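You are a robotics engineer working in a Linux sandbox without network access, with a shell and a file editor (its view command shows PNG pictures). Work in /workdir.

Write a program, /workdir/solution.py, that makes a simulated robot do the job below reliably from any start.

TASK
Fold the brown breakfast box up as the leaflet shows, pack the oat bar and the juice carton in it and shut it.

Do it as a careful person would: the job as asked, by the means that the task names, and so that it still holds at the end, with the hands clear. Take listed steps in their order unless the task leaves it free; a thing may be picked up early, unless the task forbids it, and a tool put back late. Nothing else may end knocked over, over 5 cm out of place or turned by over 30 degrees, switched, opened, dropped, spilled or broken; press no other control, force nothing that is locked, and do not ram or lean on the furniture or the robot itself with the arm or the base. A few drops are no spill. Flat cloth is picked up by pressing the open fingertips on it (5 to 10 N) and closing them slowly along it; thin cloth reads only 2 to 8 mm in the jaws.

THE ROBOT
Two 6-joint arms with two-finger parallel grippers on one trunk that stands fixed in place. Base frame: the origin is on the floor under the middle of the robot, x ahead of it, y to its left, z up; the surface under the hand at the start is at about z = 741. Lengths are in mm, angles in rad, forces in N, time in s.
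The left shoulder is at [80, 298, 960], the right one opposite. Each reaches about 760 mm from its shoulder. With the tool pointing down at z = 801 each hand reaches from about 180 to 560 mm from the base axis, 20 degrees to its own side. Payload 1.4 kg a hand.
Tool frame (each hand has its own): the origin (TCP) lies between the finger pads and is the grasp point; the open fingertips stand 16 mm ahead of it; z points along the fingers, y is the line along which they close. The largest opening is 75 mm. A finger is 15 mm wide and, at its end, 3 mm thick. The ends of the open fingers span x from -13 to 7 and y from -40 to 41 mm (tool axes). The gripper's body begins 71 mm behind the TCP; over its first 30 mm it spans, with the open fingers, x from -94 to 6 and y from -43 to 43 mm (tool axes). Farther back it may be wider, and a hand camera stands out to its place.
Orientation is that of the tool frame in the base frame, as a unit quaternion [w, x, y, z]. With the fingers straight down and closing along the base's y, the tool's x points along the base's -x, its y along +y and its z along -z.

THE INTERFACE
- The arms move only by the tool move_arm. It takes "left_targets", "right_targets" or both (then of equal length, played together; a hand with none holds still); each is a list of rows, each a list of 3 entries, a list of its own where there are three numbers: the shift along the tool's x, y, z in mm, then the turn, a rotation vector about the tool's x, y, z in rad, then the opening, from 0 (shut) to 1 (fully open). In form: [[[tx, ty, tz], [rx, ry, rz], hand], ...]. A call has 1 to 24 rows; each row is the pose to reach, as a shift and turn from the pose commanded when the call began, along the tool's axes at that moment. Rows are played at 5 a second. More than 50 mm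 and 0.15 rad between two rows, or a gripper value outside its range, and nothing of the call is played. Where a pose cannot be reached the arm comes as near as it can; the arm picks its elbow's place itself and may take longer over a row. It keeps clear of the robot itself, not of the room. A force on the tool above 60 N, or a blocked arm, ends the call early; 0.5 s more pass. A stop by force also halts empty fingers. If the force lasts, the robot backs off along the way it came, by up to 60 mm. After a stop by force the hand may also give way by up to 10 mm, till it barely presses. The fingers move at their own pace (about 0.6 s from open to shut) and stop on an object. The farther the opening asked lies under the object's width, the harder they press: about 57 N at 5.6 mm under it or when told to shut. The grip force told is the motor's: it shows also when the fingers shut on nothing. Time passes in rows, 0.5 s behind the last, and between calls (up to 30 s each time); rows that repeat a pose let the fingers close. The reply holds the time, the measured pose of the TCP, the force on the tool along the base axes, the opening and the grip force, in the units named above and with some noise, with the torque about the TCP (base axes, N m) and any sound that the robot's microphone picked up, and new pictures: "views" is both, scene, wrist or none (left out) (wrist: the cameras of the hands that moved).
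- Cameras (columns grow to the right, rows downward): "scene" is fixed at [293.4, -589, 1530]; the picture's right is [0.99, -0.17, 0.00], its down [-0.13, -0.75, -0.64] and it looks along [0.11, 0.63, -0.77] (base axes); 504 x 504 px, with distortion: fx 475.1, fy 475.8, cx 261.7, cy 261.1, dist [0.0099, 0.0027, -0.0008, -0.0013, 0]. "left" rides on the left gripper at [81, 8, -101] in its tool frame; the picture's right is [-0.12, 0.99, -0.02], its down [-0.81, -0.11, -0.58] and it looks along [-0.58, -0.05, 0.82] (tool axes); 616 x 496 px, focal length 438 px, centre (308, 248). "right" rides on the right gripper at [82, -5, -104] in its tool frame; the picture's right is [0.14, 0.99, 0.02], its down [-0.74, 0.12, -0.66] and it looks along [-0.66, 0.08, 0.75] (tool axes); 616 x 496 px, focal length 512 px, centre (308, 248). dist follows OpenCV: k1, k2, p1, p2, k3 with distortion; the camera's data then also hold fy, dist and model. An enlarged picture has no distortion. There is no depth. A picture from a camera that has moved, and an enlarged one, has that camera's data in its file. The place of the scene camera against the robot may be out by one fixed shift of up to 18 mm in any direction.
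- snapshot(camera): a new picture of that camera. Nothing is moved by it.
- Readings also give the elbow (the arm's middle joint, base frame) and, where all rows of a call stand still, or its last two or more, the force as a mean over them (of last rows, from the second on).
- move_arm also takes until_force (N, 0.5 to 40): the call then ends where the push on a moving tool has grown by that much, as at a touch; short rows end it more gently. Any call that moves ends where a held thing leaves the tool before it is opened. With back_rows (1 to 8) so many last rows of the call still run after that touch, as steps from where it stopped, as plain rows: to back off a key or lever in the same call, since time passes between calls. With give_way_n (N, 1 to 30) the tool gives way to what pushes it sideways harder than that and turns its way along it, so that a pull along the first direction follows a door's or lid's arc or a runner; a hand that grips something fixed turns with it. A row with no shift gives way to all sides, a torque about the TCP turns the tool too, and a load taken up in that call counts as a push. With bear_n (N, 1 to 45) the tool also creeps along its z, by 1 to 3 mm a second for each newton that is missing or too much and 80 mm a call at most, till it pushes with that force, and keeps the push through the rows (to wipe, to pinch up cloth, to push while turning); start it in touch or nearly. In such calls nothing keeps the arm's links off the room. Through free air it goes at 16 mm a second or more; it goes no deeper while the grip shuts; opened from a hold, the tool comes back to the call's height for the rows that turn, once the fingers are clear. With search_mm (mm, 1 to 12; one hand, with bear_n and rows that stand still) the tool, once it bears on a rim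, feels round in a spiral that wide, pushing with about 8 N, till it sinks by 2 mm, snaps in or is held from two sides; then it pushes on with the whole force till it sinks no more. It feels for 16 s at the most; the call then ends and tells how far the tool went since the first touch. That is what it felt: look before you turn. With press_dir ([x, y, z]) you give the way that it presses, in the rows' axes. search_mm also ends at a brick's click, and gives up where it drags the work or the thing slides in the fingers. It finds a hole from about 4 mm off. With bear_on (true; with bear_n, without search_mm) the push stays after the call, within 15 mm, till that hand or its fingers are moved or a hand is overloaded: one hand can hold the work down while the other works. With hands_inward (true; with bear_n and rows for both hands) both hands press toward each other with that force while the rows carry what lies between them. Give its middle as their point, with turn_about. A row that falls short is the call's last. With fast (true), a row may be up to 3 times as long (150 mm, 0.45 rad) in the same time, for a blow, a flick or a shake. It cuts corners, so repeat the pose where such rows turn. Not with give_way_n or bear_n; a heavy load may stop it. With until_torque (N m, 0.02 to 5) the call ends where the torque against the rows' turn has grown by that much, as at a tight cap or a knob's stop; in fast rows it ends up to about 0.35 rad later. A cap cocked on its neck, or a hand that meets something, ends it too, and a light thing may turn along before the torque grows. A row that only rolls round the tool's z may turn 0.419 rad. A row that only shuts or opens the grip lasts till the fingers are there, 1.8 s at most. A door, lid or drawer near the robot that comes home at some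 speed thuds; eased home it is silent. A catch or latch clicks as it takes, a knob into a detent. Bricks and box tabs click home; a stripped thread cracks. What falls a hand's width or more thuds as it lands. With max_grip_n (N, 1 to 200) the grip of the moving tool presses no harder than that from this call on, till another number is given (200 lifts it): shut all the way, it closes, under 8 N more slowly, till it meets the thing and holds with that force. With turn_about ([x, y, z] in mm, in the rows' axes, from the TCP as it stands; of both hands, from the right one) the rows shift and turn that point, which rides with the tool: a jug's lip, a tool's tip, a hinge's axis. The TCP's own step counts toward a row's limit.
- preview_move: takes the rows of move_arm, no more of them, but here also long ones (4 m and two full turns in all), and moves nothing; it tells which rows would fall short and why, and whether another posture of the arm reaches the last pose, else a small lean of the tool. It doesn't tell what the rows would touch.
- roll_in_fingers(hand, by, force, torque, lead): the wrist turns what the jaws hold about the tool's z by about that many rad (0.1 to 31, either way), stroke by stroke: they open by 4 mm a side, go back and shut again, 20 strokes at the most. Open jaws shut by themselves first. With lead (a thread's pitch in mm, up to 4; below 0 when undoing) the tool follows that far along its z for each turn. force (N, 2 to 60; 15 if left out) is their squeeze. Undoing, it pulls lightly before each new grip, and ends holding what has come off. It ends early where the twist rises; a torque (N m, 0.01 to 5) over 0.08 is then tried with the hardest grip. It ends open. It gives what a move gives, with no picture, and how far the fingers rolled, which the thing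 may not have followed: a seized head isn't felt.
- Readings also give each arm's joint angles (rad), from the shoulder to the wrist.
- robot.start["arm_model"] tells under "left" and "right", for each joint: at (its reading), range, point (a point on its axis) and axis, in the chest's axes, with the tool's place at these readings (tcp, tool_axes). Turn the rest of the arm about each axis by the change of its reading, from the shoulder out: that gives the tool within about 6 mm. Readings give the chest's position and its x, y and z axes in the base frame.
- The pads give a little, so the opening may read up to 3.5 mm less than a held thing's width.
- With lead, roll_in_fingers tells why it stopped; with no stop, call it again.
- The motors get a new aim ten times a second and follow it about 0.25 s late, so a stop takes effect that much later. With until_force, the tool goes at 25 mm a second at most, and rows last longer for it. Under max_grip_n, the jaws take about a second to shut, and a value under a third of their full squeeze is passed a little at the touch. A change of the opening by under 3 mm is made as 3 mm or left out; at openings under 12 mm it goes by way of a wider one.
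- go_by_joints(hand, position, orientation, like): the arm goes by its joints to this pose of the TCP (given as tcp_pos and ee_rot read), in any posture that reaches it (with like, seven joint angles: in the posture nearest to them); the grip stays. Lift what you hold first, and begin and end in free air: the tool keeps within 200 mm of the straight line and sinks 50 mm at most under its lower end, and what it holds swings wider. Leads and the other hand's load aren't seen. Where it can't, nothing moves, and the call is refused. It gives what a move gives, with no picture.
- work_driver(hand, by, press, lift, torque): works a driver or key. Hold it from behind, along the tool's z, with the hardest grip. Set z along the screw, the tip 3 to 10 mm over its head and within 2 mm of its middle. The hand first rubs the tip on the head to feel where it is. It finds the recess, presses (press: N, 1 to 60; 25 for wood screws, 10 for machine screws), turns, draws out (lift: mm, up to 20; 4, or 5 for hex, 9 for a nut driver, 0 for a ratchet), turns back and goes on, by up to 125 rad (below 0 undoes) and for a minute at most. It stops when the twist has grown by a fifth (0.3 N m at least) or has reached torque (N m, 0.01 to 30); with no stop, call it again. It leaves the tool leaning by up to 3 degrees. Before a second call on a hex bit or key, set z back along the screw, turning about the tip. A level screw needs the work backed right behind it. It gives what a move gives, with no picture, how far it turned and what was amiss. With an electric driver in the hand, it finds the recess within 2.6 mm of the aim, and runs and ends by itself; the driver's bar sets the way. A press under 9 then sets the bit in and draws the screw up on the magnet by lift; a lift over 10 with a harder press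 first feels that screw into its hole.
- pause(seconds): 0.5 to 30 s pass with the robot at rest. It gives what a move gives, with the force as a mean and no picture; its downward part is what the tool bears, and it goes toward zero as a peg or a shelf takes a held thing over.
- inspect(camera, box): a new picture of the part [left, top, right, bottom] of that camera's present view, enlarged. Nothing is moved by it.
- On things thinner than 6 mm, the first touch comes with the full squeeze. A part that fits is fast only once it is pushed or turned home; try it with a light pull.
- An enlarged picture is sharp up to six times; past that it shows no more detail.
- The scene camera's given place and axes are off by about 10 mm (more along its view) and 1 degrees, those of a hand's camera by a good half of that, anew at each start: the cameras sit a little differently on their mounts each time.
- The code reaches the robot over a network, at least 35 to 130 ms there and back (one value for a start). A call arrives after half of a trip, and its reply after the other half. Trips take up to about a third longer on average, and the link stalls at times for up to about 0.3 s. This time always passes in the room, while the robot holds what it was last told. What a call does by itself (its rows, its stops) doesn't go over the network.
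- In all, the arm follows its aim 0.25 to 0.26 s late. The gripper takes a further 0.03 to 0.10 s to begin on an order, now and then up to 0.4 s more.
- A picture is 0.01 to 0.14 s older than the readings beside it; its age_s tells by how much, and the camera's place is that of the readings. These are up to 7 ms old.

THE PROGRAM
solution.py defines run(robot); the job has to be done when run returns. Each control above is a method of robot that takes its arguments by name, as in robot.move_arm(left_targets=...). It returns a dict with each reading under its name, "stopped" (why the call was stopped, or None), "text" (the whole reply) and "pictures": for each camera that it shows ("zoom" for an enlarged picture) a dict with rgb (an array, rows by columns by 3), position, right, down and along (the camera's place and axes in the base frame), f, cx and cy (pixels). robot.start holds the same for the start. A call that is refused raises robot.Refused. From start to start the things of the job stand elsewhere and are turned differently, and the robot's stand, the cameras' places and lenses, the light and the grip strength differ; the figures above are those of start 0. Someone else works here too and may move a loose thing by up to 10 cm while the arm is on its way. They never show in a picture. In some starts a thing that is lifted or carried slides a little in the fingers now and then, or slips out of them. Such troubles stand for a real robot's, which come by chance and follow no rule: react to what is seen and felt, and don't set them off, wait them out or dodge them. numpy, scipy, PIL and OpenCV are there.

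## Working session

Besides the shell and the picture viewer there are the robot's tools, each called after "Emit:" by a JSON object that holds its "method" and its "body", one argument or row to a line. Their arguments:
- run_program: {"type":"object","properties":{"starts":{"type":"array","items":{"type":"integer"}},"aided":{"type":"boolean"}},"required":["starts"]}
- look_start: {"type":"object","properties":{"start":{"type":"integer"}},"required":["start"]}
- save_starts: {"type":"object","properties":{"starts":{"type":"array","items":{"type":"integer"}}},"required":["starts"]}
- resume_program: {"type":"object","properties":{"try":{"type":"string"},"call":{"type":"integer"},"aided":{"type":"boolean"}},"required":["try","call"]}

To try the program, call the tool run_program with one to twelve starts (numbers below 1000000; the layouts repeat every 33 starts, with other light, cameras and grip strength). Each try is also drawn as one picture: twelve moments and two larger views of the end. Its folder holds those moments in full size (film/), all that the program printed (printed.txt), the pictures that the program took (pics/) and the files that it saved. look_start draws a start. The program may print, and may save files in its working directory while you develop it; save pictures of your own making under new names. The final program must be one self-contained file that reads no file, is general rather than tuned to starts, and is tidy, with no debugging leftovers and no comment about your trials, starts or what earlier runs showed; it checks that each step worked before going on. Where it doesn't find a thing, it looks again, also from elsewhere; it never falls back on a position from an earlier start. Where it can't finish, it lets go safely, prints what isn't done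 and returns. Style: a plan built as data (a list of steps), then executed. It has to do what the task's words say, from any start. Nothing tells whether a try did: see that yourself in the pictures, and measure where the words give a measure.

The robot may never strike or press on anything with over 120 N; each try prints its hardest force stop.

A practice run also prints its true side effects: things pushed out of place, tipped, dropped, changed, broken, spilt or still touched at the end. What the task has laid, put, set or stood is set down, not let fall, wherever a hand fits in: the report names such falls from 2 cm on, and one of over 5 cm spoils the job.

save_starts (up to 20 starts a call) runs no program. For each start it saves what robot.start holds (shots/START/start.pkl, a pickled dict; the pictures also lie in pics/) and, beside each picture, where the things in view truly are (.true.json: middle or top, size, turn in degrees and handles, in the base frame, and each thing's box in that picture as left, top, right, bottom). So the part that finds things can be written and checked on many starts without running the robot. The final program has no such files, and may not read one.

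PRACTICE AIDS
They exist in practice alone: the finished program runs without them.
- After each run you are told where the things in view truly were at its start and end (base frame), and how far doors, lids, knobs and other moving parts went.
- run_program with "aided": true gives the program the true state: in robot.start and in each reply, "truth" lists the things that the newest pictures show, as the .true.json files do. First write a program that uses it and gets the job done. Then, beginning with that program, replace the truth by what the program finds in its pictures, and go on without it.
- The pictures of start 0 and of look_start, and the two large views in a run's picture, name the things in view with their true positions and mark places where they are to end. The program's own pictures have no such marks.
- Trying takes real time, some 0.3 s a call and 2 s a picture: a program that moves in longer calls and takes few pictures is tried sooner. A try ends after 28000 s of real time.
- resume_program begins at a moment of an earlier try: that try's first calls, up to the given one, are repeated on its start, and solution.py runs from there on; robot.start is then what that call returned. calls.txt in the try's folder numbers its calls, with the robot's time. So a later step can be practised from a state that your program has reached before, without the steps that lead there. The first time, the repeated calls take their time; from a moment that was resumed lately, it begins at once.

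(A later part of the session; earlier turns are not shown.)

Emit:
{"method": "run_program", "body": {
  "starts": [90,91,92,93,94,95,96,97,98,119,120,121]
}}

```text
start 90: the program ran to its end; ended at 1338 s after 610 calls; force stops 0; side effects: none; picture: runs/197_start90/film.png
truly, at the start (base frame, mm): brown breakfast box middle [324.0, 82.0, 742.0], turned -87.0 degrees; oat bar middle [384.0, 438.0, 750.0], turned -19.0 degrees; brown breakfast box inside top [328.0, 82.0, 743.0], turned -87.0 degrees; juice carton middle [356.0, -315.0, 756.0], turned 101.0 degrees; brown breakfast box right front ear middle [230.0, -58.0, 742.0], turned to -0.0 degrees (shut 90.0, open 0.0); brown breakfast box right outer wall middle [330.0, -61.0, 742.0], turned to 0.0 degrees (shut 90.0, open 0.0); brown breakfast box right wall top middle [332.0, -99.0, 742.0], turned to 0.0 degrees (shut 90.0, open 0.0); brown breakfast box right inner wall middle [334.0, -136.0, 742.0], turned to 0.0 degrees (shut 90.0, open 0.0); brown breakfast box left outer wall middle [318.0, 225.0, 742.0], turned to 0.0 degrees (shut 90.0, open 0.0); brown breakfast box left front ear middle [219.0, 212.0, 742.0], turned to -0.0 degrees (shut 90.0, open 0.0); brown breakfast box front wall middle [223.0, 77.0, 742.0], turned to 0.0 degrees (shut 90.0, open 0.0); brown breakfast box left wall top middle [316.0, 262.0, 742.0], turned to 0.0 degrees (shut 90.0, open 0.0); brown breakfast box left inner wall middle [315.0, 300.0, 742.0], turned to 0.0 degrees (shut 90.0, open 0.0); brown breakfast box right back ear middle [430.0, -49.0, 742.0], turned to 0.0 degrees (shut 90.0, open 0.0); brown breakfast box left back ear middle [418.0, 221.0, 742.0], turned to 0.0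 degrees (shut 90.0, open 0.0); brown breakfast box back wall middle [425.0, 86.0, 742.0], turned to -0.0 degrees (shut 90.0, open 0.0)
truly, at the end (base frame, mm): brown breakfast box left wall top middle [432.0, 114.0, 811.0], turned to 86.3 degrees (shut 90.0, open 0.0); brown breakfast box left front ear middle [395.0, 113.0, 775.0], turned to 89.6 degrees (shut 90.0, open 0.0); brown breakfast box left outer wall middle [431.0, 118.0, 776.0], turned to 89.6 degrees (shut 90.0, open 0.0); brown breakfast box left inner wall middle [432.0, 110.0, 777.0], turned to 93.1 degrees (shut 90.0, open 0.0); brown breakfast box left lid wing middle [432.0, 106.0, 782.0], turned to 89.1 degrees (shut 90.0, open 0.0); brown breakfast box right wall top middle [440.0, -96.0, 811.0], turned to 83.9 degrees (shut 90.0, open 0.0); brown breakfast box right outer wall middle [440.0, -99.0, 776.0], turned to 89.6 degrees (shut 90.0, open 0.0); brown breakfast box right inner wall middle [440.0, -92.0, 777.0], turned to 95.5 degrees (shut 90.0, open 0.0); brown breakfast box front wall middle [369.0, 7.0, 776.0], turned to 89.3 degrees (shut 90.0, open 0.0); brown breakfast box tuck flap middle [372.0, 7.0, 775.0], turned to 88.7 degrees (shut 90.0, open 0.0); brown breakfast box lid middle [436.0, 9.0, 808.0], turned to 91.0 degrees (shut 90.0, open 0.0)
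truly, parts that move: brown breakfast box right front ear turns from 90 (shut) to 0 (open) degrees: -0 at the start, -20 to 140 on the way, 89.6 at the end; brown breakfast box right outer wall turns from 90 (shut) to 0 (open) degrees: 0 at the start, -1.2 to 91 on the way, 89.6 at the end; brown breakfast box right wall top turns from 90 (shut) to 0 (open) degrees: 0 at the start, 0 to 90.5 on the way, 83.9 at the end; brown breakfast box right inner wall turns from 90 (shut) to 0 (open) degrees: 0 at the start, 0 to 111.6 on the way, 95.5 at the end; brown breakfast box left outer wall turns from 90 (shut) to 0 (open) degrees: 0 at the start, -0.8 to 90.4 on the way, 89.6 at the end; brown breakfast box left front ear turns from 90 (shut) to 0 (open) degrees: -0 at the start, -19.1 to 146.2 on the way, 89.6 at the end; brown breakfast box front wall turns from 90 (shut) to 0 (open) degrees: 0 at the start, -0.2 to 146.1 on the way, 89.3 at the end; brown breakfast box left wall top turns from 90 (shut) to 0 (open) degrees: 0 at the start, 0 to 99.5 on the way, 86.3 at the end
The box is folded, packed and shut.

start 91: the program ran to its end; ended at 1341 s after 623 calls; force stops 0; side effects: none; picture: runs/197_start91/film.png
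truly, at the start (base frame, mm): brown breakfast box middle [415.0, -95.0, 751.0], turned -93.0 degrees; oat bar middle [509.0, 143.0, 759.0], turned -89.0 degrees; brown breakfast box inside top [419.0, -95.0, 753.0], turned -93.0 degrees; juice carton middle [502.0, -357.0, 766.0], turned 82.0 degrees; brown breakfast box right inner wall middle [405.0, -313.0, 751.0], turned to 0.0 degrees (shut 90.0, open 0.0); brown breakfast box right wall top middle [407.0, -276.0, 751.0], turned to 0.0 degrees (shut 90.0, open 0.0); brown breakfast box right front ear middle [309.0, -226.0, 751.0], turned to -0.0 degrees (shut 90.0, open 0.0); brown breakfast box left inner wall middle [424.0, 123.0, 751.0], turned to 0.0 degrees (shut 90.0, open 0.0); brown breakfast box right outer wall middle [408.0, -238.0, 751.0], turned to 0.0 degrees (shut 90.0, open 0.0); brown breakfast box left wall top middle [423.0, 85.0, 751.0], turned to 0.0 degrees (shut 90.0, open 0.0); brown breakfast box left front ear middle [321.0, 44.0, 751.0], turned to -0.0 degrees (shut 90.0, open 0.0); brown breakfast box right back ear middle [508.0, -234.0, 751.0], turned to 0.0 degrees (shut 90.0, open 0.0); brown breakfast box left outer wall middle [421.0, 48.0, 751.0], turned to 0.0 degrees (shut 90.0, open 0.0)
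truly, at the end (base frame, mm): brown breakfast box left wall top middle [436.0, 111.0, 820.0], turned to 87.8 degrees (shut 90.0, open 0.0); brown breakfast box right wall top middle [446.0, -99.0, 821.0], turned to 86.9 degrees (shut 90.0, open 0.0); brown breakfast box left outer wall middle [436.0, 115.0, 786.0], turned to 89.6 degrees (shut 90.0, open 0.0); brown breakfast box left inner wall middle [436.0, 108.0, 787.0], turned to 91.6 degrees (shut 90.0, open 0.0); brown breakfast box left lid wing middle [436.0, 104.0, 792.0], turned to 89.1 degrees (shut 90.0, open 0.0); brown breakfast box right outer wall middle [446.0, -102.0, 786.0], turned to 89.6 degrees (shut 90.0, open 0.0); brown breakfast box right inner wall middle [446.0, -95.0, 787.0], turned to 92.5 degrees (shut 90.0, open 0.0); brown breakfast box right lid wing middle [446.0, -91.0, 792.0], turned to 89.1 degrees (shut 90.0, open 0.0); brown breakfast box front wall middle [374.0, 3.0, 786.0], turned to 89.3 degrees (shut 90.0, open 0.0); brown breakfast box tuck flap middle [377.0, 3.0, 785.0], turned to 88.7 degrees (shut 90.0, open 0.0); brown breakfast box lid middle [441.0, 6.0, 818.0], turned to 91.0 degrees (shut 90.0, open 0.0)
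truly, parts that move: brown breakfast box right inner wall turns from 90 (shut) to 0 (open) degrees: 0 at the start, 0 to 111.4 on the way, 92.5 at the end; brown breakfast box right wall top turns from 90 (shut) to 0 (open) degrees: 0 at the start, -0.1 to 94.8 on the way, 86.9 at the end; brown breakfast box right front ear turns from 90 (shut) to 0 (open) degrees: -0 at the start, -76.5 to 139 on the way, 89.6 at the end; brown breakfast box left inner wall turns from 90 (shut) to 0 (open) degrees: 0 at the start, 0 to 99 on the way, 91.6 at the end; brown breakfast box right outer wall turns from 90 (shut) to 0 (open) degrees: 0 at the start, -0.2 to 90.4 on the way, 89.6 at the end; brown breakfast box left wall top turns from 90 (shut) to 0 (open) degrees: 0 at the start, 0 to 99.3 on the way, 87.8 at the end; brown breakfast box left front ear turns from 90 (shut) to 0 (open) degrees: -0 at the start, -76.5 to 146.9 on the way, 89.6 at the end; brown breakfast box right back ear turns from 90 (shut) to 0 (open) degrees: 0 at the start, 0 to 145.7 on the way, 89.6 at the end
The box is folded, packed and shut.

start 92: the program ran to its end; ended at 1400 s after 654 calls; force stops 0; side effects: none; picture: runs/197_start92/film.png
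truly, at the start (base frame, mm): brown breakfast box middle [394.0, 143.0, 735.0], turned -88.0 degrees; oat bar middle [373.0, 483.0, 742.0], turned -104.0 degrees; brown breakfast box inside top [398.0, 143.0, 736.0], turned -88.0 degrees; juice carton middle [608.0, -88.0, 748.0], turned -97.0 degrees; brown breakfast box left inner wall middle [385.0, 361.0, 735.0], turned to 0.0 degrees (shut 90.0, open 0.0); brown breakfast box left wall top middle [387.0, 324.0, 735.0], turned to 0.0 degrees (shut 90.0, open 0.0); brown breakfast box left front ear middle [289.0, 274.0, 735.0], turned to -0.0 degrees (shut 90.0, open 0.0); brown breakfast box right inner wall middle [403.0, -75.0, 735.0], turned to 0.0 degrees (shut 90.0, open 0.0); brown breakfast box left outer wall middle [388.0, 286.0, 735.0], turned to 0.0 degrees (shut 90.0, open 0.0); brown breakfast box right wall top middle [401.0, -38.0, 735.0], turned to 0.0 degrees (shut 90.0, open 0.0)
truly, at the end (base frame, mm): brown breakfast box left wall top middle [435.0, 116.0, 804.0], turned to 88.9 degrees (shut 90.0, open 0.0); brown breakfast box left front ear middle [399.0, 115.0, 769.0], turned to 89.6 degrees (shut 90.0, open 0.0); brown breakfast box left outer wall middle [435.0, 120.0, 770.0], turned to 89.6 degrees (shut 90.0, open 0.0); brown breakfast box right wall top middle [440.0, -94.0, 804.0], turned to 86.7 degrees (shut 90.0, open 0.0); brown breakfast box left inner wall middle [435.0, 113.0, 770.0], turned to 90.5 degrees (shut 90.0, open 0.0); brown breakfast box left lid wing middle [436.0, 109.0, 776.0], turned to 89.1 degrees (shut 90.0, open 0.0); brown breakfast box right outer wall middle [440.0, -97.0, 770.0], turned to 89.6 degrees (shut 90.0, open 0.0); brown breakfast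 box right inner wall middle [440.0, -90.0, 770.0], turned to 92.7 degrees (shut 90.0, open 0.0); brown breakfast box right lid wing middle [440.0, -86.0, 776.0], turned to 89.1 degrees (shut 90.0, open 0.0); brown breakfast box front wall middle [371.0, 10.0, 769.0], turned to 89.3 degrees (shut 90.0, open 0.0); brown breakfast box tuck flap middle [374.0, 10.0, 768.0], turned to 88.7 degrees (shut 90.0, open 0.0); brown breakfast box lid middle [438.0, 11.0, 802.0], turned to 91.0 degrees (shut 90.0, open 0.0)
truly, parts that move: brown breakfast box left inner wall turns from 90 (shut) to 0 (open) degrees: 0 at the start, 0 to 99.8 on the way, 90.5 at the end; brown breakfast box left wall top turns from 90 (shut) to 0 (open) degrees: 0 at the start, 0 to 99.7 on the way, 88.9 at the end; brown breakfast box left front ear turns from 90 (shut) to 0 (open) degrees: -0 at the start, -75.5 to 144.1 on the way, 89.6 at the end; brown breakfast box right inner wall turns from 90 (shut) to 0 (open) degrees: 0 at the start, 0 to 111.2 on the way, 92.7 at the end; brown breakfast box left outer wall turns from 90 (shut) to 0 (open) degrees: 0 at the start, -1.1 to 90.3 on the way, 89.6 at the end; brown breakfast box right wall top turns from 90 (shut) to 0 (open) degrees: 0 at the start, 0 to 97.6 on the way, 86.7 at the end; brown breakfast box left back ear turns from 90 (shut) to 0 (open) degrees: 0 at the start, -0.9 to 141.4 on the way, 89.6 at the end; brown breakfast box front wall turns from 90 (shut) to 0 (open) degrees: 0 at the start, -1.5 to 161.7 on the way, 89.3 at the end
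The box is folded, packed and shut.

start 93: the program ran to its end; ended at 1349 s after 639 calls; force stops 0; side effects: none; picture: runs/197_start93/film.png
truly, at the start (base frame, mm): brown breakfast box middle [312.0, -22.0, 738.0], turned -98.0 degrees; oat bar middle [424.0, 292.0, 745.0], turned 130.0 degrees; brown breakfast box inside top [316.0, -22.0, 739.0], turned -98.0 degrees; juice carton middle [352.0, -374.0, 752.0], turned 69.0 degrees; brown breakfast box left front ear middle [232.0, 126.0, 738.0], turned to -0.0 degrees (shut 90.0, open 0.0); brown breakfast box left outer wall middle [332.0, 120.0, 738.0], turned to 0.0 degrees (shut 90.0, open 0.0); brown breakfast box right outer wall middle [292.0, -163.0, 738.0], turned to 0.0 degrees (shut 90.0, open 0.0); brown breakfast box left wall top middle [337.0, 157.0, 738.0], turned to 0.0 degrees (shut 90.0, open 0.0); brown breakfast box right wall top middle [286.0, -201.0, 738.0], turned to 0.0 degrees (shut 90.0, open 0.0); brown breakfast box front wall middle [212.0, -8.0, 738.0], turned to 0.0 degrees (shut 90.0, open 0.0); brown breakfast box right inner wall middle [281.0, -238.0, 738.0], turned to 0.0 degrees (shut 90.0, open 0.0); brown breakfast box left inner wall middle [342.0, 194.0, 738.0], turned to 0.0 degrees (shut 90.0, open 0.0); brown breakfast box right front ear middle [194.0, -141.0, 738.0], turned to -0.0 degrees (shut 90.0, open 0.0); brown breakfast box right back ear middle [392.0, -169.0, 738.0], turned to 0.0 degrees (shut 90.0, open 0.0); brown breakfast box left back ear middle [429.0, 98.0, 738.0], turned to 0.0 degrees (shut 90.0, open 0.0); brown breakfast box back wall middle [412.0, -36.0, 738.0], turned to -0.0 degrees (shut 90.0, open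 0.0)
truly, at the end (base frame, mm): brown breakfast box left wall top middle [439.0, 115.0, 807.0], turned to 88.2 degrees (shut 90.0, open 0.0); brown breakfast box left front ear middle [402.0, 114.0, 771.0], turned to 89.6 degrees (shut 90.0, open 0.0); brown breakfast box left outer wall middle [439.0, 118.0, 772.0], turned to 89.6 degrees (shut 90.0, open 0.0); brown breakfast box right wall top middle [445.0, -95.0, 807.0], turned to 85.9 degrees (shut 90.0, open 0.0); brown breakfast box left inner wall middle [439.0, 111.0, 773.0], turned to 91.2 degrees (shut 90.0, open 0.0); brown breakfast box left lid wing middle [439.0, 107.0, 778.0], turned to 89.1 degrees (shut 90.0, open 0.0); brown breakfast box right front ear middle [408.0, -96.0, 771.0], turned to 89.6 degrees (shut 90.0, open 0.0); brown breakfast box right outer wall middle [445.0, -99.0, 772.0], turned to 89.6 degrees (shut 90.0, open 0.0); brown breakfast box right inner wall middle [445.0, -92.0, 773.0], turned to 93.5 degrees (shut 90.0, open 0.0); brown breakfast box right lid wing middle [445.0, -88.0, 778.0], turned to 89.1 degrees (shut 90.0, open 0.0); brown breakfast box front wall middle [375.0, 8.0, 772.0], turned to 89.3 degrees (shut 90.0, open 0.0); brown breakfast box tuck flap middle [378.0, 8.0, 771.0], turned to 88.6 degrees (shut 90.0, open 0.0); brown breakfast box lid middle [442.0, 10.0, 804.0], turned to 91.0 degrees (shut 90.0, open 0.0)
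truly, parts that move: brown breakfast box left front ear turns from 90 (shut) to 0 (open) degrees: -0 at the start, -77 to 146.5 on the way, 89.6 at the end; brown breakfast box left outer wall turns from 90 (shut) to 0 (open) degrees: 0 at the start, -1.1 to 90.3 on the way, 89.6 at the end; brown breakfast box right outer wall turns from 90 (shut) to 0 (open) degrees: 0 at the start, -0.2 to 90.4 on the way, 89.6 at the end; brown breakfast box left wall top turns from 90 (shut) to 0 (open) degrees: 0 at the start, 0 to 99.4 on the way, 88.2 at the end; brown breakfast box right wall top turns from 90 (shut) to 0 (open) degrees: 0 at the start, 0 to 91.9 on the way, 85.9 at the end; brown breakfast box front wall turns from 90 (shut) to 0 (open) degrees: 0 at the start, -1.1 to 162.1 on the way, 89.3 at the end; brown breakfast box right inner wall turns from 90 (shut) to 0 (open) degrees: 0 at the start, 0 to 112.1 on the way, 93.5 at the end; brown breakfast box left inner wall turns from 90 (shut) to 0 (open) degrees: 0 at the start, 0 to 107.8 on the way, 91.2 at the end
The box is folded, packed and shut.

start 94: the program ran to its end; ended at 1326 s after 605 calls; force stops 0; side effects: none; picture: runs/197_start94/film.png
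truly, at the start (base frame, mm): brown breakfast box middle [427.0, -83.0, 733.0], turned -97.0 degrees; oat bar middle [682.0, 243.0, 740.0], turned -1.0 degrees; brown breakfast box inside top [431.0, -84.0, 734.0], turned -97.0 degrees; juice carton middle [351.0, -364.0, 746.0], turned 95.0 degrees; brown breakfast box right wall top middle [405.0, -263.0, 733.0], turned to 0.0 degrees (shut 90.0, open 0.0); brown breakfast box right outer wall middle [410.0, -225.0, 733.0], turned to 0.0 degrees (shut 90.0, open 0.0); brown breakfast box right inner wall middle [401.0, -300.0, 733.0], turned to 0.0 degrees (shut 90.0, open 0.0); brown breakfast box right front ear middle [312.0, -206.0, 733.0], turned to -0.0 degrees (shut 90.0, open 0.0); brown breakfast box right back ear middle [510.0, -229.0, 733.0], turned to 0.0 degrees (shut 90.0, open 0.0); brown breakfast box front wall middle [327.0, -72.0, 733.0], turned to 0.0 degrees (shut 90.0, open 0.0); brown breakfast box back wall middle [527.0, -95.0, 733.0], turned to -0.0 degrees (shut 90.0, open 0.0); brown breakfast box right lid wing middle [612.0, -230.0, 733.0], turned to 0.0 degrees (shut 90.0, open 0.0); brown breakfast box lid middle [626.0, -107.0, 733.0], turned to -0.0 degrees (shut 90.0, open 0.0); brown breakfast box left front ear middle [344.0, 62.0, 733.0], turned to -0.0 degrees (shut 90.0, open 0.0); brown breakfast box left outer wall middle [444.0, 59.0, 733.0], turned to 0.0 degrees (shut 90.0, open 0.0); brown breakfast box left back ear middle [542.0, 39.0, 733.0], turned to 0.0 degrees (shut 90.0, open 0.0)
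truly, at the end (base frame, mm): brown breakfast box left wall top middle [428.0, 112.0, 802.0], turned to 87.0 degrees (shut 90.0, open 0.0); brown breakfast box left front ear middle [391.0, 110.0, 767.0], turned to 89.6 degrees (shut 90.0, open 0.0); brown breakfast box left outer wall middle [428.0, 115.0, 768.0], turned to 89.6 degrees (shut 90.0, open 0.0); brown breakfast box left inner wall middle [428.0, 108.0, 768.0], turned to 92.4 degrees (shut 90.0, open 0.0); brown breakfast box left lid wing middle [429.0, 104.0, 774.0], turned to 89.1 degrees (shut 90.0, open 0.0); brown breakfast box right wall top middle [438.0, -98.0, 802.0], turned to 86.6 degrees (shut 90.0, open 0.0); brown breakfast box right outer wall middle [438.0, -102.0, 768.0], turned to 89.6 degrees (shut 90.0, open 0.0); brown breakfast box right inner wall middle [438.0, -94.0, 768.0], turned to 92.8 degrees (shut 90.0, open 0.0); brown breakfast box front wall middle [366.0, 4.0, 767.0], turned to 89.3 degrees (shut 90.0, open 0.0); brown breakfast box lid middle [434.0, 7.0, 800.0], turned to 91.0 degrees (shut 90.0, open 0.0); brown breakfast box tuck flap middle [369.0, 4.0, 766.0], turned to 88.6 degrees (shut 90.0, open 0.0)
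truly, parts that move: brown breakfast box right wall top turns from 90 (shut) to 0 (open) degrees: 0 at the start, 0 to 95 on the way, 86.6 at the end; brown breakfast box right outer wall turns from 90 (shut) to 0 (open) degrees: 0 at the start, -0.3 to 90.4 on the way, 89.6 at the end; brown breakfast box right inner wall turns from 90 (shut) to 0 (open) degrees: 0 at the start, 0 to 111.6 on the way, 92.8 at the end; brown breakfast box right front ear turns from 90 (shut) to 0 (open) degrees: -0 at the start, -76 to 140.3 on the way, 89.6 at the end; brown breakfast box right back ear turns from 90 (shut) to 0 (open) degrees: 0 at the start, 0 to 144.2 on the way, 89.6 at the end; brown breakfast box front wall turns from 90 (shut) to 0 (open) degrees: 0 at the start, -1.4 to 161.8 on the way, 89.3 at the end; brown breakfast box back wall turns from 90 (shut) to 0 (open) degrees: -0 at the start, -0 to 96 on the way, 91 at the end; brown breakfast box right lid wing turns from 90 (shut) to 0 (open) degrees: 0 at the start, 0 to 93 on the way, 89.1 at the end
The box is folded, packed and shut.

start 95: the program ran to its end; ended at 1460 s after 676 calls; force stops 0; side effects: none; picture: runs/197_start95/film.png
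truly, at the start (base frame, mm): brown breakfast box middle [398.0, 83.0, 747.0], turned -122.0 degrees; oat bar middle [289.0, 441.0, 755.0], turned 103.0 degrees; brown breakfast box inside top [402.0, 81.0, 749.0], turned -122.0 degrees; juice carton middle [363.0, -295.0, 762.0], turned -81.0 degrees; brown breakfast box front wall middle [313.0, 136.0, 747.0], turned to 0.0 degrees (shut 90.0, open 0.0); brown breakfast box left front ear middle [386.0, 250.0, 747.0], turned to -0.0 degrees (shut 90.0, open 0.0); brown breakfast box right front ear middle [242.0, 21.0, 747.0], turned to -0.0 degrees (shut 90.0, open 0.0); brown breakfast box left outer wall middle [475.0, 204.0, 747.0], turned to 0.0 degrees (shut 90.0, open 0.0); brown breakfast box right outer wall middle [322.0, -38.0, 747.0], turned to 0.0 degrees (shut 90.0, open 0.0); brown breakfast box left wall top middle [495.0, 236.0, 747.0], turned to 0.0 degrees (shut 90.0, open 0.0); brown breakfast box back wall middle [484.0, 29.0, 747.0], turned to -0.0 degrees (shut 90.0, open 0.0); brown breakfast box left inner wall middle [514.0, 267.0, 747.0], turned to 0.0 degrees (shut 90.0, open 0.0); brown breakfast box left back ear middle [555.0, 144.0, 747.0], turned to 0.0 degrees (shut 90.0, open 0.0); brown breakfast box right inner wall middle [282.0, -102.0, 747.0], turned to 0.0 degrees (shut 90.0, open 0.0); brown breakfast box right back ear middle [411.0, -85.0, 747.0], turned to 0.0 degrees (shut 90.0, open 0.0); brown breakfast box right lid wing middle [504.0, -129.0, 747.0], turned to 0.0 degrees (shut 90.0, open 0.0)
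truly, at the end (base frame, mm): brown breakfast box left wall top middle [435.0, 115.0, 817.0], turned to 85.5 degrees (shut 90.0, open 0.0); brown breakfast box left front ear middle [398.0, 114.0, 781.0], turned to 89.6 degrees (shut 90.0, open 0.0); brown breakfast box left outer wall middle [435.0, 119.0, 782.0], turned to 89.6 degrees (shut 90.0, open 0.0); brown breakfast box left inner wall middle [435.0, 112.0, 783.0], turned to 93.9 degrees (shut 90.0, open 0.0); brown breakfast box left lid wing middle [436.0, 108.0, 788.0], turned to 89.1 degrees (shut 90.0, open 0.0); brown breakfast box right wall top middle [441.0, -95.0, 817.0], turned to 85.8 degrees (shut 90.0, open 0.0); brown breakfast box right outer wall middle [441.0, -98.0, 782.0], turned to 89.6 degrees (shut 90.0, open 0.0); brown breakfast box right inner wall middle [441.0, -91.0, 783.0], turned to 93.6 degrees (shut 90.0, open 0.0); brown breakfast box right lid wing middle [441.0, -87.0, 788.0], turned to 89.1 degrees (shut 90.0, open 0.0); brown breakfast box front wall middle [371.0, 8.0, 782.0], turned to 89.3 degrees (shut 90.0, open 0.0); brown breakfast box tuck flap middle [374.0, 9.0, 781.0], turned to 88.7 degrees (shut 90.0, open 0.0); brown breakfast box lid middle [438.0, 10.0, 814.0], turned to 91.0 degrees (shut 90.0, open 0.0)
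truly, parts that move: brown breakfast box front wall turns from 90 (shut) to 0 (open) degrees: 0 at the start, 0 to 162.1 on the way, 89.3 at the end; brown breakfast box left front ear turns from 90 (shut) to 0 (open) degrees: -0 at the start, -77 to 144.4 on the way, 89.6 at the end; brown breakfast box right front ear turns from 90 (shut) to 0 (open) degrees: -0 at the start, -77 to 140.7 on the way, 89.6 at the end; brown breakfast box left outer wall turns from 90 (shut) to 0 (open) degrees: 0 at the start, -0.1 to 90.4 on the way, 89.6 at the end; brown breakfast box right outer wall turns from 90 (shut) to 0 (open) degrees: 0 at the start, -1.9 to 90.4 on the way, 89.6 at the end; brown breakfast box left wall top turns from 90 (shut) to 0 (open) degrees: 0 at the start, 0 to 99.5 on the way, 85.5 at the end; brown breakfast box back wall turns from 90 (shut) to 0 (open) degrees: -0 at the start, -0.1 to 94.7 on the way, 91.1 at the end; brown breakfast box left inner wall turns from 90 (shut) to 0 (open) degrees: 0 at the start, 0 to 109.7 on the way, 93.9 at the end
The box is folded, packed and shut.

start 96: the program ran to its end; ended at 1402 s after 641 calls; force stops 0; side effects: none; picture: runs/197_start96/film.png
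truly, at the start (base frame, mm): brown breakfast box middle [309.0, -25.0, 749.0], turned -85.0 degrees; oat bar middle [287.0, 466.0, 757.0], turned -142.0 degrees; brown breakfast box inside top [313.0, -24.0, 751.0], turned -85.0 degrees; juice carton middle [294.0, -369.0, 763.0], turned -98.0 degrees; brown breakfast box right inner wall middle [327.0, -242.0, 749.0], turned to 0.0 degrees (shut 90.0, open 0.0); brown breakfast box left inner wall middle [290.0, 193.0, 749.0], turned to 0.0 degrees (shut 90.0, open 0.0); brown breakfast box right outer wall middle [321.0, -167.0, 749.0], turned to 0.0 degrees (shut 90.0, open 0.0); brown breakfast box right front ear middle [221.0, -168.0, 749.0], turned to -0.0 degrees (shut 90.0, open 0.0); brown breakfast box right back ear middle [419.0, -151.0, 749.0], turned to 0.0 degrees (shut 90.0, open 0.0); brown breakfast box left wall top middle [293.0, 156.0, 749.0], turned to 0.0 degrees (shut 90.0, open 0.0)
truly, at the end (base frame, mm): brown breakfast box left wall top middle [431.0, 115.0, 819.0], turned to 87.1 degrees (shut 90.0, open 0.0); brown breakfast box right wall top middle [440.0, -95.0, 819.0], turned to 86.1 degrees (shut 90.0, open 0.0); brown breakfast box left outer wall middle [431.0, 119.0, 784.0], turned to 89.6 degrees (shut 90.0, open 0.0); brown breakfast box left inner wall middle [432.0, 112.0, 785.0], turned to 92.3 degrees (shut 90.0, open 0.0); brown breakfast box left lid wing middle [432.0, 108.0, 790.0], turned to 89.1 degrees (shut 90.0, open 0.0); brown breakfast box right outer wall middle [440.0, -98.0, 784.0], turned to 89.6 degrees (shut 90.0, open 0.0); brown breakfast box right inner wall middle [439.0, -91.0, 785.0], turned to 93.3 degrees (shut 90.0, open 0.0); brown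 breakfast box right lid wing middle [439.0, -87.0, 790.0], turned to 89.1 degrees (shut 90.0, open 0.0); brown breakfast box front wall middle [369.0, 8.0, 784.0], turned to 89.3 degrees (shut 90.0, open 0.0); brown breakfast box tuck flap middle [372.0, 8.0, 783.0], turned to 88.7 degrees (shut 90.0, open 0.0); brown breakfast box lid middle [436.0, 10.0, 816.0], turned to 91.0 degrees (shut 90.0, open 0.0)
truly, parts that move: brown breakfast box right inner wall turns from 90 (shut) to 0 (open) degrees: 0 at the start, 0 to 111.6 on the way, 93.3 at the end; brown breakfast box left inner wall turns from 90 (shut) to 0 (open) degrees: 0 at the start, 0 to 108.5 on the way, 92.3 at the end; brown breakfast box right outer wall turns from 90 (shut) to 0 (open) degrees: 0 at the start, 0 to 90.4 on the way, 89.6 at the end; brown breakfast box right front ear turns from 90 (shut) to 0 (open) degrees: -0 at the start, -76.1 to 140 on the way, 89.6 at the end; brown breakfast box right back ear turns from 90 (shut) to 0 (open) degrees: 0 at the start, 0 to 145.2 on the way, 89.6 at the end; brown breakfast box left wall top turns from 90 (shut) to 0 (open) degrees: 0 at the start, 0 to 99.4 on the way, 87.1 at the end; brown breakfast box left outer wall turns from 90 (shut) to 0 (open) degrees: 0 at the start, -0.2 to 90.4 on the way, 89.6 at the end; brown breakfast box left back ear turns from 90 (shut) to 0 (open) degrees: 0 at the start, -0.7 to 140.5 on the way, 89.6 at the end
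The box is folded, packed and shut.

start 97: the program ran to its end; ended at 1418 s after 646 calls; force stops 0; side effects: none; picture: runs/197_start97/film.png
truly, at the start (base frame, mm): brown breakfast box middle [532.0, 43.0, 741.0], turned 37.0 degrees; oat bar middle [671.0, 359.0, 748.0], turned 144.0 degrees; brown breakfast box inside top [529.0, 46.0, 742.0], turned 37.0 degrees; juice carton middle [437.0, -244.0, 754.0], turned -119.0 degrees; brown breakfast box left inner wall middle [358.0, -89.0, 741.0], turned to 0.0 degrees (shut 90.0, open 0.0); brown breakfast box left wall top middle [388.0, -66.0, 741.0], turned to 0.0 degrees (shut 90.0, open 0.0); brown breakfast box left outer wall middle [418.0, -43.0, 741.0], turned to 0.0 degrees (shut 90.0, open 0.0); brown breakfast box left back ear middle [364.0, 41.0, 741.0], turned to 0.0 degrees (shut 90.0, open 0.0); brown breakfast box left front ear middle [484.0, -118.0, 741.0], turned to -0.0 degrees (shut 90.0, open 0.0); brown breakfast box left lid wing middle [312.0, 129.0, 741.0], turned to 0.0 degrees (shut 90.0, open 0.0); brown breakfast box back wall middle [471.0, 124.0, 741.0], turned to -0.0 degrees (shut 90.0, open 0.0); brown breakfast box tuck flap middle [353.0, 279.0, 741.0], turned to -0.0 degrees (shut 90.0, open 0.0); brown breakfast box front wall middle [593.0, -37.0, 741.0], turned to 0.0 degrees (shut 90.0, open 0.0); brown breakfast box lid middle [411.0, 203.0, 741.0], turned to 0.0 degrees (shut 90.0, open 0.0); brown breakfast box right lid wing middle [508.0, 278.0, 741.0], turned to 0.0 degrees (shut 90.0, open 0.0); brown breakfast box right back ear middle [579.0, 204.0, 741.0], turned to 0.0 degrees (shut 90.0, open 0.0)
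truly, at the end (base frame, mm): brown breakfast box left wall top middle [440.0, 116.0, 810.0], turned to 87.7 degrees (shut 90.0, open 0.0); brown breakfast box left front ear middle [403.0, 115.0, 774.0], turned to 89.6 degrees (shut 90.0, open 0.0); brown breakfast box right wall top middle [445.0, -95.0, 810.0], turned to 82.8 degrees (shut 90.0, open 0.0); brown breakfast box left outer wall middle [440.0, 119.0, 775.0], turned to 89.6 degrees (shut 90.0, open 0.0); brown breakfast box left inner wall middle [440.0, 112.0, 776.0], turned to 91.7 degrees (shut 90.0, open 0.0); brown breakfast box left lid wing middle [440.0, 108.0, 781.0], turned to 89.1 degrees (shut 90.0, open 0.0); brown breakfast box right outer wall middle [445.0, -98.0, 775.0], turned to 89.6 degrees (shut 90.0, open 0.0); brown breakfast box right inner wall middle [444.0, -91.0, 777.0], turned to 96.6 degrees (shut 90.0, open 0.0); brown breakfast box right lid wing middle [445.0, -87.0, 781.0], turned to 89.1 degrees (shut 90.0, open 0.0); brown breakfast box front wall middle [375.0, 9.0, 775.0], turned to 89.3 degrees (shut 90.0, open 0.0); brown breakfast box tuck flap middle [378.0, 9.0, 774.0], turned to 88.7 degrees (shut 90.0, open 0.0); brown breakfast box lid middle [442.0, 10.0, 807.0], turned to 91.0 degrees (shut 90.0, open 0.0)
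truly, parts that move: brown breakfast box left inner wall turns from 90 (shut) to 0 (open) degrees: 0 at the start, 0 to 99.4 on the way, 91.7 at the end; brown breakfast box left wall top turns from 90 (shut) to 0 (open) degrees: 0 at the start, 0 to 99.2 on the way, 87.7 at the end; brown breakfast box left outer wall turns from 90 (shut) to 0 (open) degrees: 0 at the start, -1.1 to 90.3 on the way, 89.6 at the end; brown breakfast box left back ear turns from 90 (shut) to 0 (open) degrees: 0 at the start, -0.6 to 146.7 on the way, 89.6 at the end; brown breakfast box left front ear turns from 90 (shut) to 0 (open) degrees: -0 at the start, -72.3 to 144.7 on the way, 89.6 at the end; brown breakfast box left lid wing turns from 90 (shut) to 0 (open) degrees: 0 at the start, 0 to 93 on the way, 89.1 at the end; brown breakfast box back wall turns from 90 (shut) to 0 (open) degrees: -0 at the start, -0.1 to 95.8 on the way, 91.1 at the end; brown breakfast box tuck flap turns from 90 (shut) to 0 (open) degrees: -0 at the start, -13.8 to 130.6 on the way, 88.7 at the end
The box is folded, packed and shut.

start 98: the program ran to its end; ended at 1503 s after 661 calls; force stops 0; side effects: none; picture: runs/197_start98/film.png
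truly, at the start (base frame, mm): brown breakfast box middle [400.0, -14.0, 751.0], turned -47.0 degrees; oat bar middle [465.0, 452.0, 758.0], turned -157.0 degrees; brown breakfast box inside top [403.0, -11.0, 752.0], turned -47.0 degrees; juice carton middle [308.0, -319.0, 764.0], turned -14.0 degrees; brown breakfast box front wall middle [326.0, -83.0, 751.0], turned to 0.0 degrees (shut 90.0, open 0.0); brown breakfast box left back ear middle [381.0, 153.0, 751.0], turned to 0.0 degrees (shut 90.0, open 0.0); brown breakfast box left wall top middle [277.0, 118.0, 751.0], turned to 0.0 degrees (shut 90.0, open 0.0); brown breakfast box left inner wall middle [251.0, 145.0, 751.0], turned to 0.0 degrees (shut 90.0, open 0.0); brown breakfast box left outer wall middle [302.0, 91.0, 751.0], turned to 0.0 degrees (shut 90.0, open 0.0); brown breakfast box left lid wing middle [463.0, 214.0, 751.0], turned to 0.0 degrees (shut 90.0, open 0.0); brown breakfast box right front ear middle [419.0, -181.0, 751.0], turned to -0.0 degrees (shut 90.0, open 0.0); brown breakfast box left front ear middle [235.0, 17.0, 751.0], turned to -0.0 degrees (shut 90.0, open 0.0); brown breakfast box right outer wall middle [498.0, -118.0, 751.0], turned to 0.0 degrees (shut 90.0, open 0.0); brown breakfast box back wall middle [474.0, 55.0, 751.0], turned to -0.0 degrees (shut 90.0, open 0.0); brown breakfast box right wall top middle [524.0, -146.0, 751.0], turned to 0.0 degrees (shut 90.0, open 0.0); brown breakfast box lid middle [547.0, 123.0, 751.0], turned to 0.0 degrees (shut 90.0, open 0.0)
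truly, at the end (base frame, mm): brown breakfast box left wall top middle [434.0, 109.0, 820.0], turned to 87.2 degrees (shut 90.0, open 0.0); brown breakfast box right wall top middle [450.0, -101.0, 820.0], turned to 85.2 degrees (shut 90.0, open 0.0); brown breakfast box left outer wall middle [434.0, 112.0, 785.0], turned to 89.6 degrees (shut 90.0, open 0.0); brown breakfast box left inner wall middle [435.0, 105.0, 786.0], turned to 92.2 degrees (shut 90.0, open 0.0); brown breakfast box left lid wing middle [435.0, 101.0, 791.0], turned to 89.1 degrees (shut 90.0, open 0.0); brown breakfast box right outer wall middle [451.0, -104.0, 785.0], turned to 89.6 degrees (shut 90.0, open 0.0); brown breakfast box right inner wall middle [450.0, -97.0, 786.0], turned to 94.2 degrees (shut 90.0, open 0.0); brown breakfast box front wall middle [376.0, -1.0, 785.0], turned to 89.3 degrees (shut 90.0, open 0.0); brown breakfast box tuck flap middle [379.0, -1.0, 784.0], turned to 88.6 degrees (shut 90.0, open 0.0); brown breakfast box lid middle [443.0, 4.0, 817.0], turned to 91.0 degrees (shut 90.0, open 0.0)
truly, parts that move: brown breakfast box front wall turns from 90 (shut) to 0 (open) degrees: 0 at the start, 0 to 149.7 on the way, 89.3 at the end; brown breakfast box left back ear turns from 90 (shut) to 0 (open) degrees: 0 at the start, -5.7 to 145.7 on the way, 89.6 at the end; brown breakfast box left wall top turns from 90 (shut) to 0 (open) degrees: 0 at the start, 0 to 99.5 on the way, 87.2 at the end; brown breakfast box left inner wall turns from 90 (shut) to 0 (open) degrees: 0 at the start, 0 to 107.9 on the way, 92.2 at the end; brown breakfast box left outer wall turns from 90 (shut) to 0 (open) degrees: 0 at the start, -1.1 to 90.4 on the way, 89.6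 at the end; brown breakfast box left lid wing turns from 90 (shut) to 0 (open) degrees: 0 at the start, 0 to 91.9 on the way, 89.1 at the end; brown breakfast box right front ear turns from 90 (shut) to 0 (open) degrees: -0 at the start, -31.4 to 132.2 on the way, 89.6 at the end; brown breakfast box left front ear turns from 90 (shut) to 0 (open) degrees: -0 at the start, -30.8 to 147.1 on the way, 89.6 at the end
Could not fold the right front ear in (attempt 1): the ear does not stay folded.
Could not roll the right side wall over its ears (attempt 1): the side wall has slipped off the finger.
Could not fold the wings into the box (attempt 1): the right hand does not hold the card.
The box is folded, packed and shut.

start 119: the program ran to its end; ended at 1384 s after 625 calls; force stops 0; side effects: none; picture: runs/197_start119/film.png
truly, at the start (base frame, mm): brown breakfast box middle [355.0, 125.0, 732.0], turned -83.0 degrees; oat bar middle [249.0, 452.0, 739.0], turned -122.0 degrees; brown breakfast box inside top [359.0, 126.0, 733.0], turned -83.0 degrees; juice carton middle [422.0, -290.0, 746.0], turned -113.0 degrees; brown breakfast box left outer wall middle [337.0, 267.0, 732.0], turned to 0.0 degrees (shut 90.0, open 0.0); brown breakfast box left wall top middle [333.0, 305.0, 732.0], turned to 0.0 degrees (shut 90.0, open 0.0); brown breakfast box left inner wall middle [328.0, 342.0, 732.0], turned to 0.0 degrees (shut 90.0, open 0.0); brown breakfast box left front ear middle [240.0, 247.0, 732.0], turned to -0.0 degrees (shut 90.0, open 0.0); brown breakfast box left back ear middle [437.0, 272.0, 732.0], turned to 0.0 degrees (shut 90.0, open 0.0); brown breakfast box front wall middle [255.0, 113.0, 732.0],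 turned to 0.0 degrees (shut 90.0, open 0.0); brown breakfast box back wall middle [456.0, 138.0, 732.0], turned to -0.0 degrees (shut 90.0, open 0.0); brown breakfast box left lid wing middle [540.0, 273.0, 732.0], turned to 0.0 degrees (shut 90.0, open 0.0); brown breakfast box lid middle [554.0, 150.0, 732.0], turned to 0.0 degrees (shut 90.0, open 0.0); brown breakfast box right outer wall middle [373.0, -16.0, 732.0], turned to 0.0 degrees (shut 90.0, open 0.0); brown breakfast box right front ear middle [273.0, -21.0, 732.0], turned to -0.0 degrees (shut 90.0, open 0.0); brown breakfast box right back ear middle [471.0, 4.0, 732.0], turned to 0.0 degrees (shut 90.0, open 0.0)
truly, at the end (base frame, mm): brown breakfast box left wall top middle [429.0, 105.0, 801.0], turned to 88.5 degrees (shut 90.0, open 0.0); brown breakfast box left outer wall middle [429.0, 108.0, 767.0], turned to 89.6 degrees (shut 90.0, open 0.0); brown breakfast box right wall top middle [452.0, -104.0, 801.0], turned to 86.6 degrees (shut 90.0, open 0.0); brown breakfast box left inner wall middle [430.0, 101.0, 767.0], turned to 91.0 degrees (shut 90.0, open 0.0); brown breakfast box left lid wing middle [430.0, 97.0, 773.0], turned to 89.1 degrees (shut 90.0, open 0.0); brown breakfast box right outer wall middle [453.0, -108.0, 767.0], turned to 89.6 degrees (shut 90.0, open 0.0); brown breakfast box right inner wall middle [452.0, -101.0, 767.0], turned to 92.8 degrees (shut 90.0, open 0.0); brown breakfast box right lid wing middle [452.0, -97.0, 773.0], turned to 89.1 degrees (shut 90.0, open 0.0); brown breakfast box front wall middle [374.0, -7.0, 766.0], turned to 89.3 degrees (shut 90.0, open 0.0); brown breakfast box tuck flap middle [377.0, -7.0, 765.0], turned to 88.6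 degrees (shut 90.0, open 0.0)
truly, parts that move: brown breakfast box left outer wall turns from 90 (shut) to 0 (open) degrees: 0 at the start, -0.4 to 90.4 on the way, 89.6 at the end; brown breakfast box left wall top turns from 90 (shut) to 0 (open) degrees: 0 at the start, 0 to 97.7 on the way, 88.5 at the end; brown breakfast box left inner wall turns from 90 (shut) to 0 (open) degrees: 0 at the start, 0 to 99.5 on the way, 91 at the end; brown breakfast box left front ear turns from 90 (shut) to 0 (open) degrees: -0 at the start, -52.9 to 145.5 on the way, 89.6 at the end; brown breakfast box left back ear turns from 90 (shut) to 0 (open) degrees: 0 at the start, -1.9 to 144.6 on the way, 89.6 at the end; brown breakfast box front wall turns from 90 (shut) to 0 (open) degrees: 0 at the start, 0 to 155.7 on the way, 89.3 at the end; brown breakfast box back wall turns from 90 (shut) to 0 (open) degrees: -0 at the start, -0 to 97.3 on the way, 91 at the end; brown breakfast box left lid wing turns from 90 (shut) to 0 (open) degrees: 0 at the start, 0 to 93.8 on the way, 89.1 at the end
The box is folded, packed and shut.

start 120: the program ran to its end; ended at 1449 s after 685 calls; force stops 0; side effects: none; picture: runs/197_start120/film.png
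truly, at the start (base frame, mm): brown breakfast box middle [317.0, 22.0, 739.0], turned -84.0 degrees; oat bar middle [375.0, -324.0, 748.0], turned 105.0 degrees; brown breakfast box inside top [321.0, 23.0, 741.0], turned -84.0 degrees; juice carton middle [535.0, 376.0, 753.0], turned -129.0 degrees; brown breakfast box right outer wall middle [331.0, -120.0, 739.0], turned to 0.0 degrees (shut 90.0, open 0.0); brown breakfast box left back ear middle [403.0, 166.0, 739.0], turned to 0.0 degrees (shut 90.0, open 0.0); brown breakfast box left outer wall middle [303.0, 165.0, 739.0], turned to 0.0 degrees (shut 90.0, open 0.0); brown breakfast box left wall top middle [300.0, 202.0, 739.0], turned to 0.0 degrees (shut 90.0, open 0.0); brown breakfast box right wall top middle [335.0, -158.0, 739.0], turned to 0.0 degrees (shut 90.0, open 0.0); brown breakfast box left inner wall middle [296.0, 240.0, 739.0], turned to 0.0 degrees (shut 90.0, open 0.0); brown breakfast box right front ear middle [231.0, -122.0, 739.0], turned to -0.0 degrees (shut 90.0, open 0.0); brown breakfast box right inner wall middle [338.0, -195.0, 739.0], turned to 0.0 degrees (shut 90.0, open 0.0); brown breakfast box right back ear middle [429.0, -102.0, 739.0], turned to 0.0 degrees (shut 90.0, open 0.0); brown breakfast box front wall middle [217.0, 13.0, 739.0], turned to 0.0 degrees (shut 90.0, open 0.0); brown breakfast box left lid wing middle [506.0, 164.0, 739.0], turned to 0.0 degrees (shut 90.0, open 0.0); brown breakfast box left front ear middle [205.0, 147.0, 739.0], turned to -0.0 degrees (shut 90.0, open 0.0)
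truly, at the end (base frame, mm): brown breakfast box left wall top middle [437.0, 115.0, 809.0], turned to 84.4 degrees (shut 90.0, open 0.0); brown breakfast box left outer wall middle [437.0, 119.0, 774.0], turned to 89.6 degrees (shut 90.0, open 0.0); brown breakfast box right wall top middle [434.0, -95.0, 809.0], turned to 85.9 degrees (shut 90.0, open 0.0); brown breakfast box left inner wall middle [437.0, 111.0, 775.0], turned to 95.0 degrees (shut 90.0, open 0.0); brown breakfast box left lid wing middle [437.0, 107.0, 780.0], turned to 89.1 degrees (shut 90.0, open 0.0); brown breakfast box right outer wall middle [434.0, -98.0, 774.0], turned to 89.6 degrees (shut 90.0, open 0.0); brown breakfast box right inner wall middle [434.0, -91.0, 775.0], turned to 93.5 degrees (shut 90.0, open 0.0); brown breakfast box right lid wing middle [435.0, -87.0, 780.0], turned to 89.1 degrees (shut 90.0, open 0.0); brown breakfast box front wall middle [369.0, 11.0, 774.0], turned to 89.3 degrees (shut 90.0, open 0.0); brown breakfast box tuck flap middle [372.0, 11.0, 773.0], turned to 88.7 degrees (shut 90.0, open 0.0); brown breakfast box lid middle [436.0, 10.0, 806.0], turned to 91.0 degrees (shut 90.0, open 0.0)
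truly, parts that move: brown breakfast box right outer wall turns from 90 (shut) to 0 (open) degrees: 0 at the start, -1.7 to 90.4 on the way, 89.6 at the end; brown breakfast box left back ear turns from 90 (shut) to 0 (open) degrees: 0 at the start, -0.9 to 139.7 on the way, 89.6 at the end; brown breakfast box left outer wall turns from 90 (shut) to 0 (open) degrees: 0 at the start, -1.1 to 90.4 on the way, 89.6 at the end; brown breakfast box left wall top turns from 90 (shut) to 0 (open) degrees: 0 at the start, 0 to 99.2 on the way, 84.4 at the end; brown breakfast box right wall top turns from 90 (shut) to 0 (open) degrees: 0 at the start, 0 to 91 on the way, 85.9 at the end; brown breakfast box left inner wall turns from 90 (shut) to 0 (open) degrees: 0 at the start, 0 to 112.1 on the way, 95 at the end; brown breakfast box right front ear turns from 90 (shut) to 0 (open) degrees: -0 at the start, -76.1 to 139 on the way, 89.6 at the end; brown breakfast box right inner wall turns from 90 (shut) to 0 (open) degrees: 0 at the start, 0 to 111.6 on the way, 93.5 at the end
Could not pack the oat bar (attempt 1): the oat bar was not taken.
The box is folded, packed and shut.

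start 121: the program ran to its end; ended at 1395 s after 641 calls; force stops 0; side effects: none; picture: runs/197_start121/film.png
truly, at the start (base frame, mm): brown breakfast box middle [401.0, 141.0, 745.0], turned -93.0 degrees; oat bar middle [368.0, -196.0, 753.0], turned -15.0 degrees; brown breakfast box inside top [405.0, 140.0, 747.0], turned -93.0 degrees; juice carton middle [323.0, 426.0, 758.0], turned 107.0 degrees; brown breakfast box right front ear middle [295.0, 10.0, 745.0], turned to -0.0 degrees (shut 90.0, open 0.0); brown breakfast box left wall top middle [409.0, 321.0, 745.0], turned to 0.0 degrees (shut 90.0, open 0.0); brown breakfast box left outer wall middle [407.0, 284.0, 745.0], turned to 0.0 degrees (shut 90.0, open 0.0); brown breakfast box left front ear middle [307.0, 280.0, 745.0], turned to -0.0 degrees (shut 90.0, open 0.0); brown breakfast box left inner wall middle [410.0, 359.0, 745.0], turned to 0.0 degrees (shut 90.0, open 0.0); brown breakfast box right outer wall middle [394.0, -2.0, 745.0], turned to 0.0 degrees (shut 90.0, open 0.0); brown breakfast box right wall top middle [393.0, -40.0, 745.0], turned to 0.0 degrees (shut 90.0, open 0.0); brown breakfast box front wall middle [300.0, 145.0, 745.0], turned to 0.0 degrees (shut 90.0, open 0.0); brown breakfast box right inner wall middle [391.0, -77.0, 745.0], turned to 0.0 degrees (shut 90.0, open 0.0); brown breakfast box left back ear middle [506.0, 271.0, 745.0], turned to 0.0 degrees (shut 90.0, open 0.0); brown breakfast box right back ear middle [494.0, 1.0, 745.0], turned to 0.0 degrees (shut 90.0, open 0.0); brown breakfast box back wall middle [502.0, 136.0, 745.0], turned to -0.0 degrees (shut 90.0, open 0.0)
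truly, at the end (base frame, mm): brown breakfast box left wall top middle [414.0, 115.0, 814.0], turned to 85.7 degrees (shut 90.0, open 0.0); brown breakfast box left outer wall middle [413.0, 119.0, 780.0], turned to 89.6 degrees (shut 90.0, open 0.0); brown breakfast box left inner wall middle [414.0, 112.0, 781.0], turned to 93.7 degrees (shut 90.0, open 0.0); brown breakfast box left lid wing middle [414.0, 108.0, 786.0], turned to 89.1 degrees (shut 90.0, open 0.0); brown breakfast box right wall top middle [433.0, -94.0, 814.0], turned to 85.8 degrees (shut 90.0, open 0.0); brown breakfast box right outer wall middle [433.0, -97.0, 780.0], turned to 89.6 degrees (shut 90.0, open 0.0); brown breakfast box right inner wall middle [432.0, -90.0, 781.0], turned to 93.6 degrees (shut 90.0, open 0.0); brown breakfast box lid middle [423.0, 11.0, 812.0], turned to 91.0 degrees (shut 90.0, open 0.0); brown breakfast box front wall middle [356.0, 5.0, 779.0], turned to 89.3 degrees (shut 90.0, open 0.0); brown breakfast box tuck flap middle [359.0, 5.0, 778.0], turned to 88.7 degrees (shut 90.0, open 0.0)
truly, parts that move: brown breakfast box right front ear turns from 90 (shut) to 0 (open) degrees: -0 at the start, -76.8 to 141.8 on the way, 89.6 at the end; brown breakfast box left wall top turns from 90 (shut) to 0 (open) degrees: 0 at the start, -0.1 to 99.4 on the way, 85.7 at the end; brown breakfast box left outer wall turns from 90 (shut) to 0 (open) degrees: 0 at the start, -1.1 to 90.3 on the way, 89.6 at the end; brown breakfast box left front ear turns from 90 (shut) to 0 (open) degrees: -0 at the start, -76.8 to 146 on the way, 89.6 at the end; brown breakfast box left inner wall turns from 90 (shut) to 0 (open) degrees: 0 at the start, 0 to 109.6 on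 the way, 93.7 at the end; brown breakfast box right outer wall turns from 90 (shut) to 0 (open) degrees: 0 at the start, -0.1 to 90.4 on the way, 89.6 at the end; brown breakfast box right wall top turns from 90 (shut) to 0 (open) degrees: 0 at the start, 0 to 92.6 on the way, 85.8 at the end; brown breakfast box front wall turns from 90 (shut) to 0 (open) degrees: 0 at the start, -1.3 to 162 on the way, 89.3 at the end
The box is folded, packed and shut.
```

```bash
cd /workdir && ls runs/197_start90 runs/197_start90/film; ls runs/197_start90/pics | tail -25; python -c "
import cv2;print(cv2.imread('runs/197_start90/film.png').shape)"
```

```text
runs/197_start90:
calls.txt
film
film.png
pics
printed.txt
solution.py

runs/197_start90/film:
00_0s.png
01_49s.png
02_87s.png
03_154s.png
04_229s.png
05_319s.png
06_444s.png
07_632s.png
08_822s.png
09_1015s.png
10_1190s.png
11_1338s.png
614_left.png
617_right.json
617_right.png
619_right.json
619_right.png
621_right.json
621_right.png
644_right.json
644_right.png
646_right.json
646_right.png
649_left.json
649_left.png
651_left.json
651_left.png
654_right.json
654_right.png
659_right.json
659_right.png
662_right.json
662_right.png
664_left.json
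664_left.png
666_left.json
666_left.png
(1000, 1280, 3)
```

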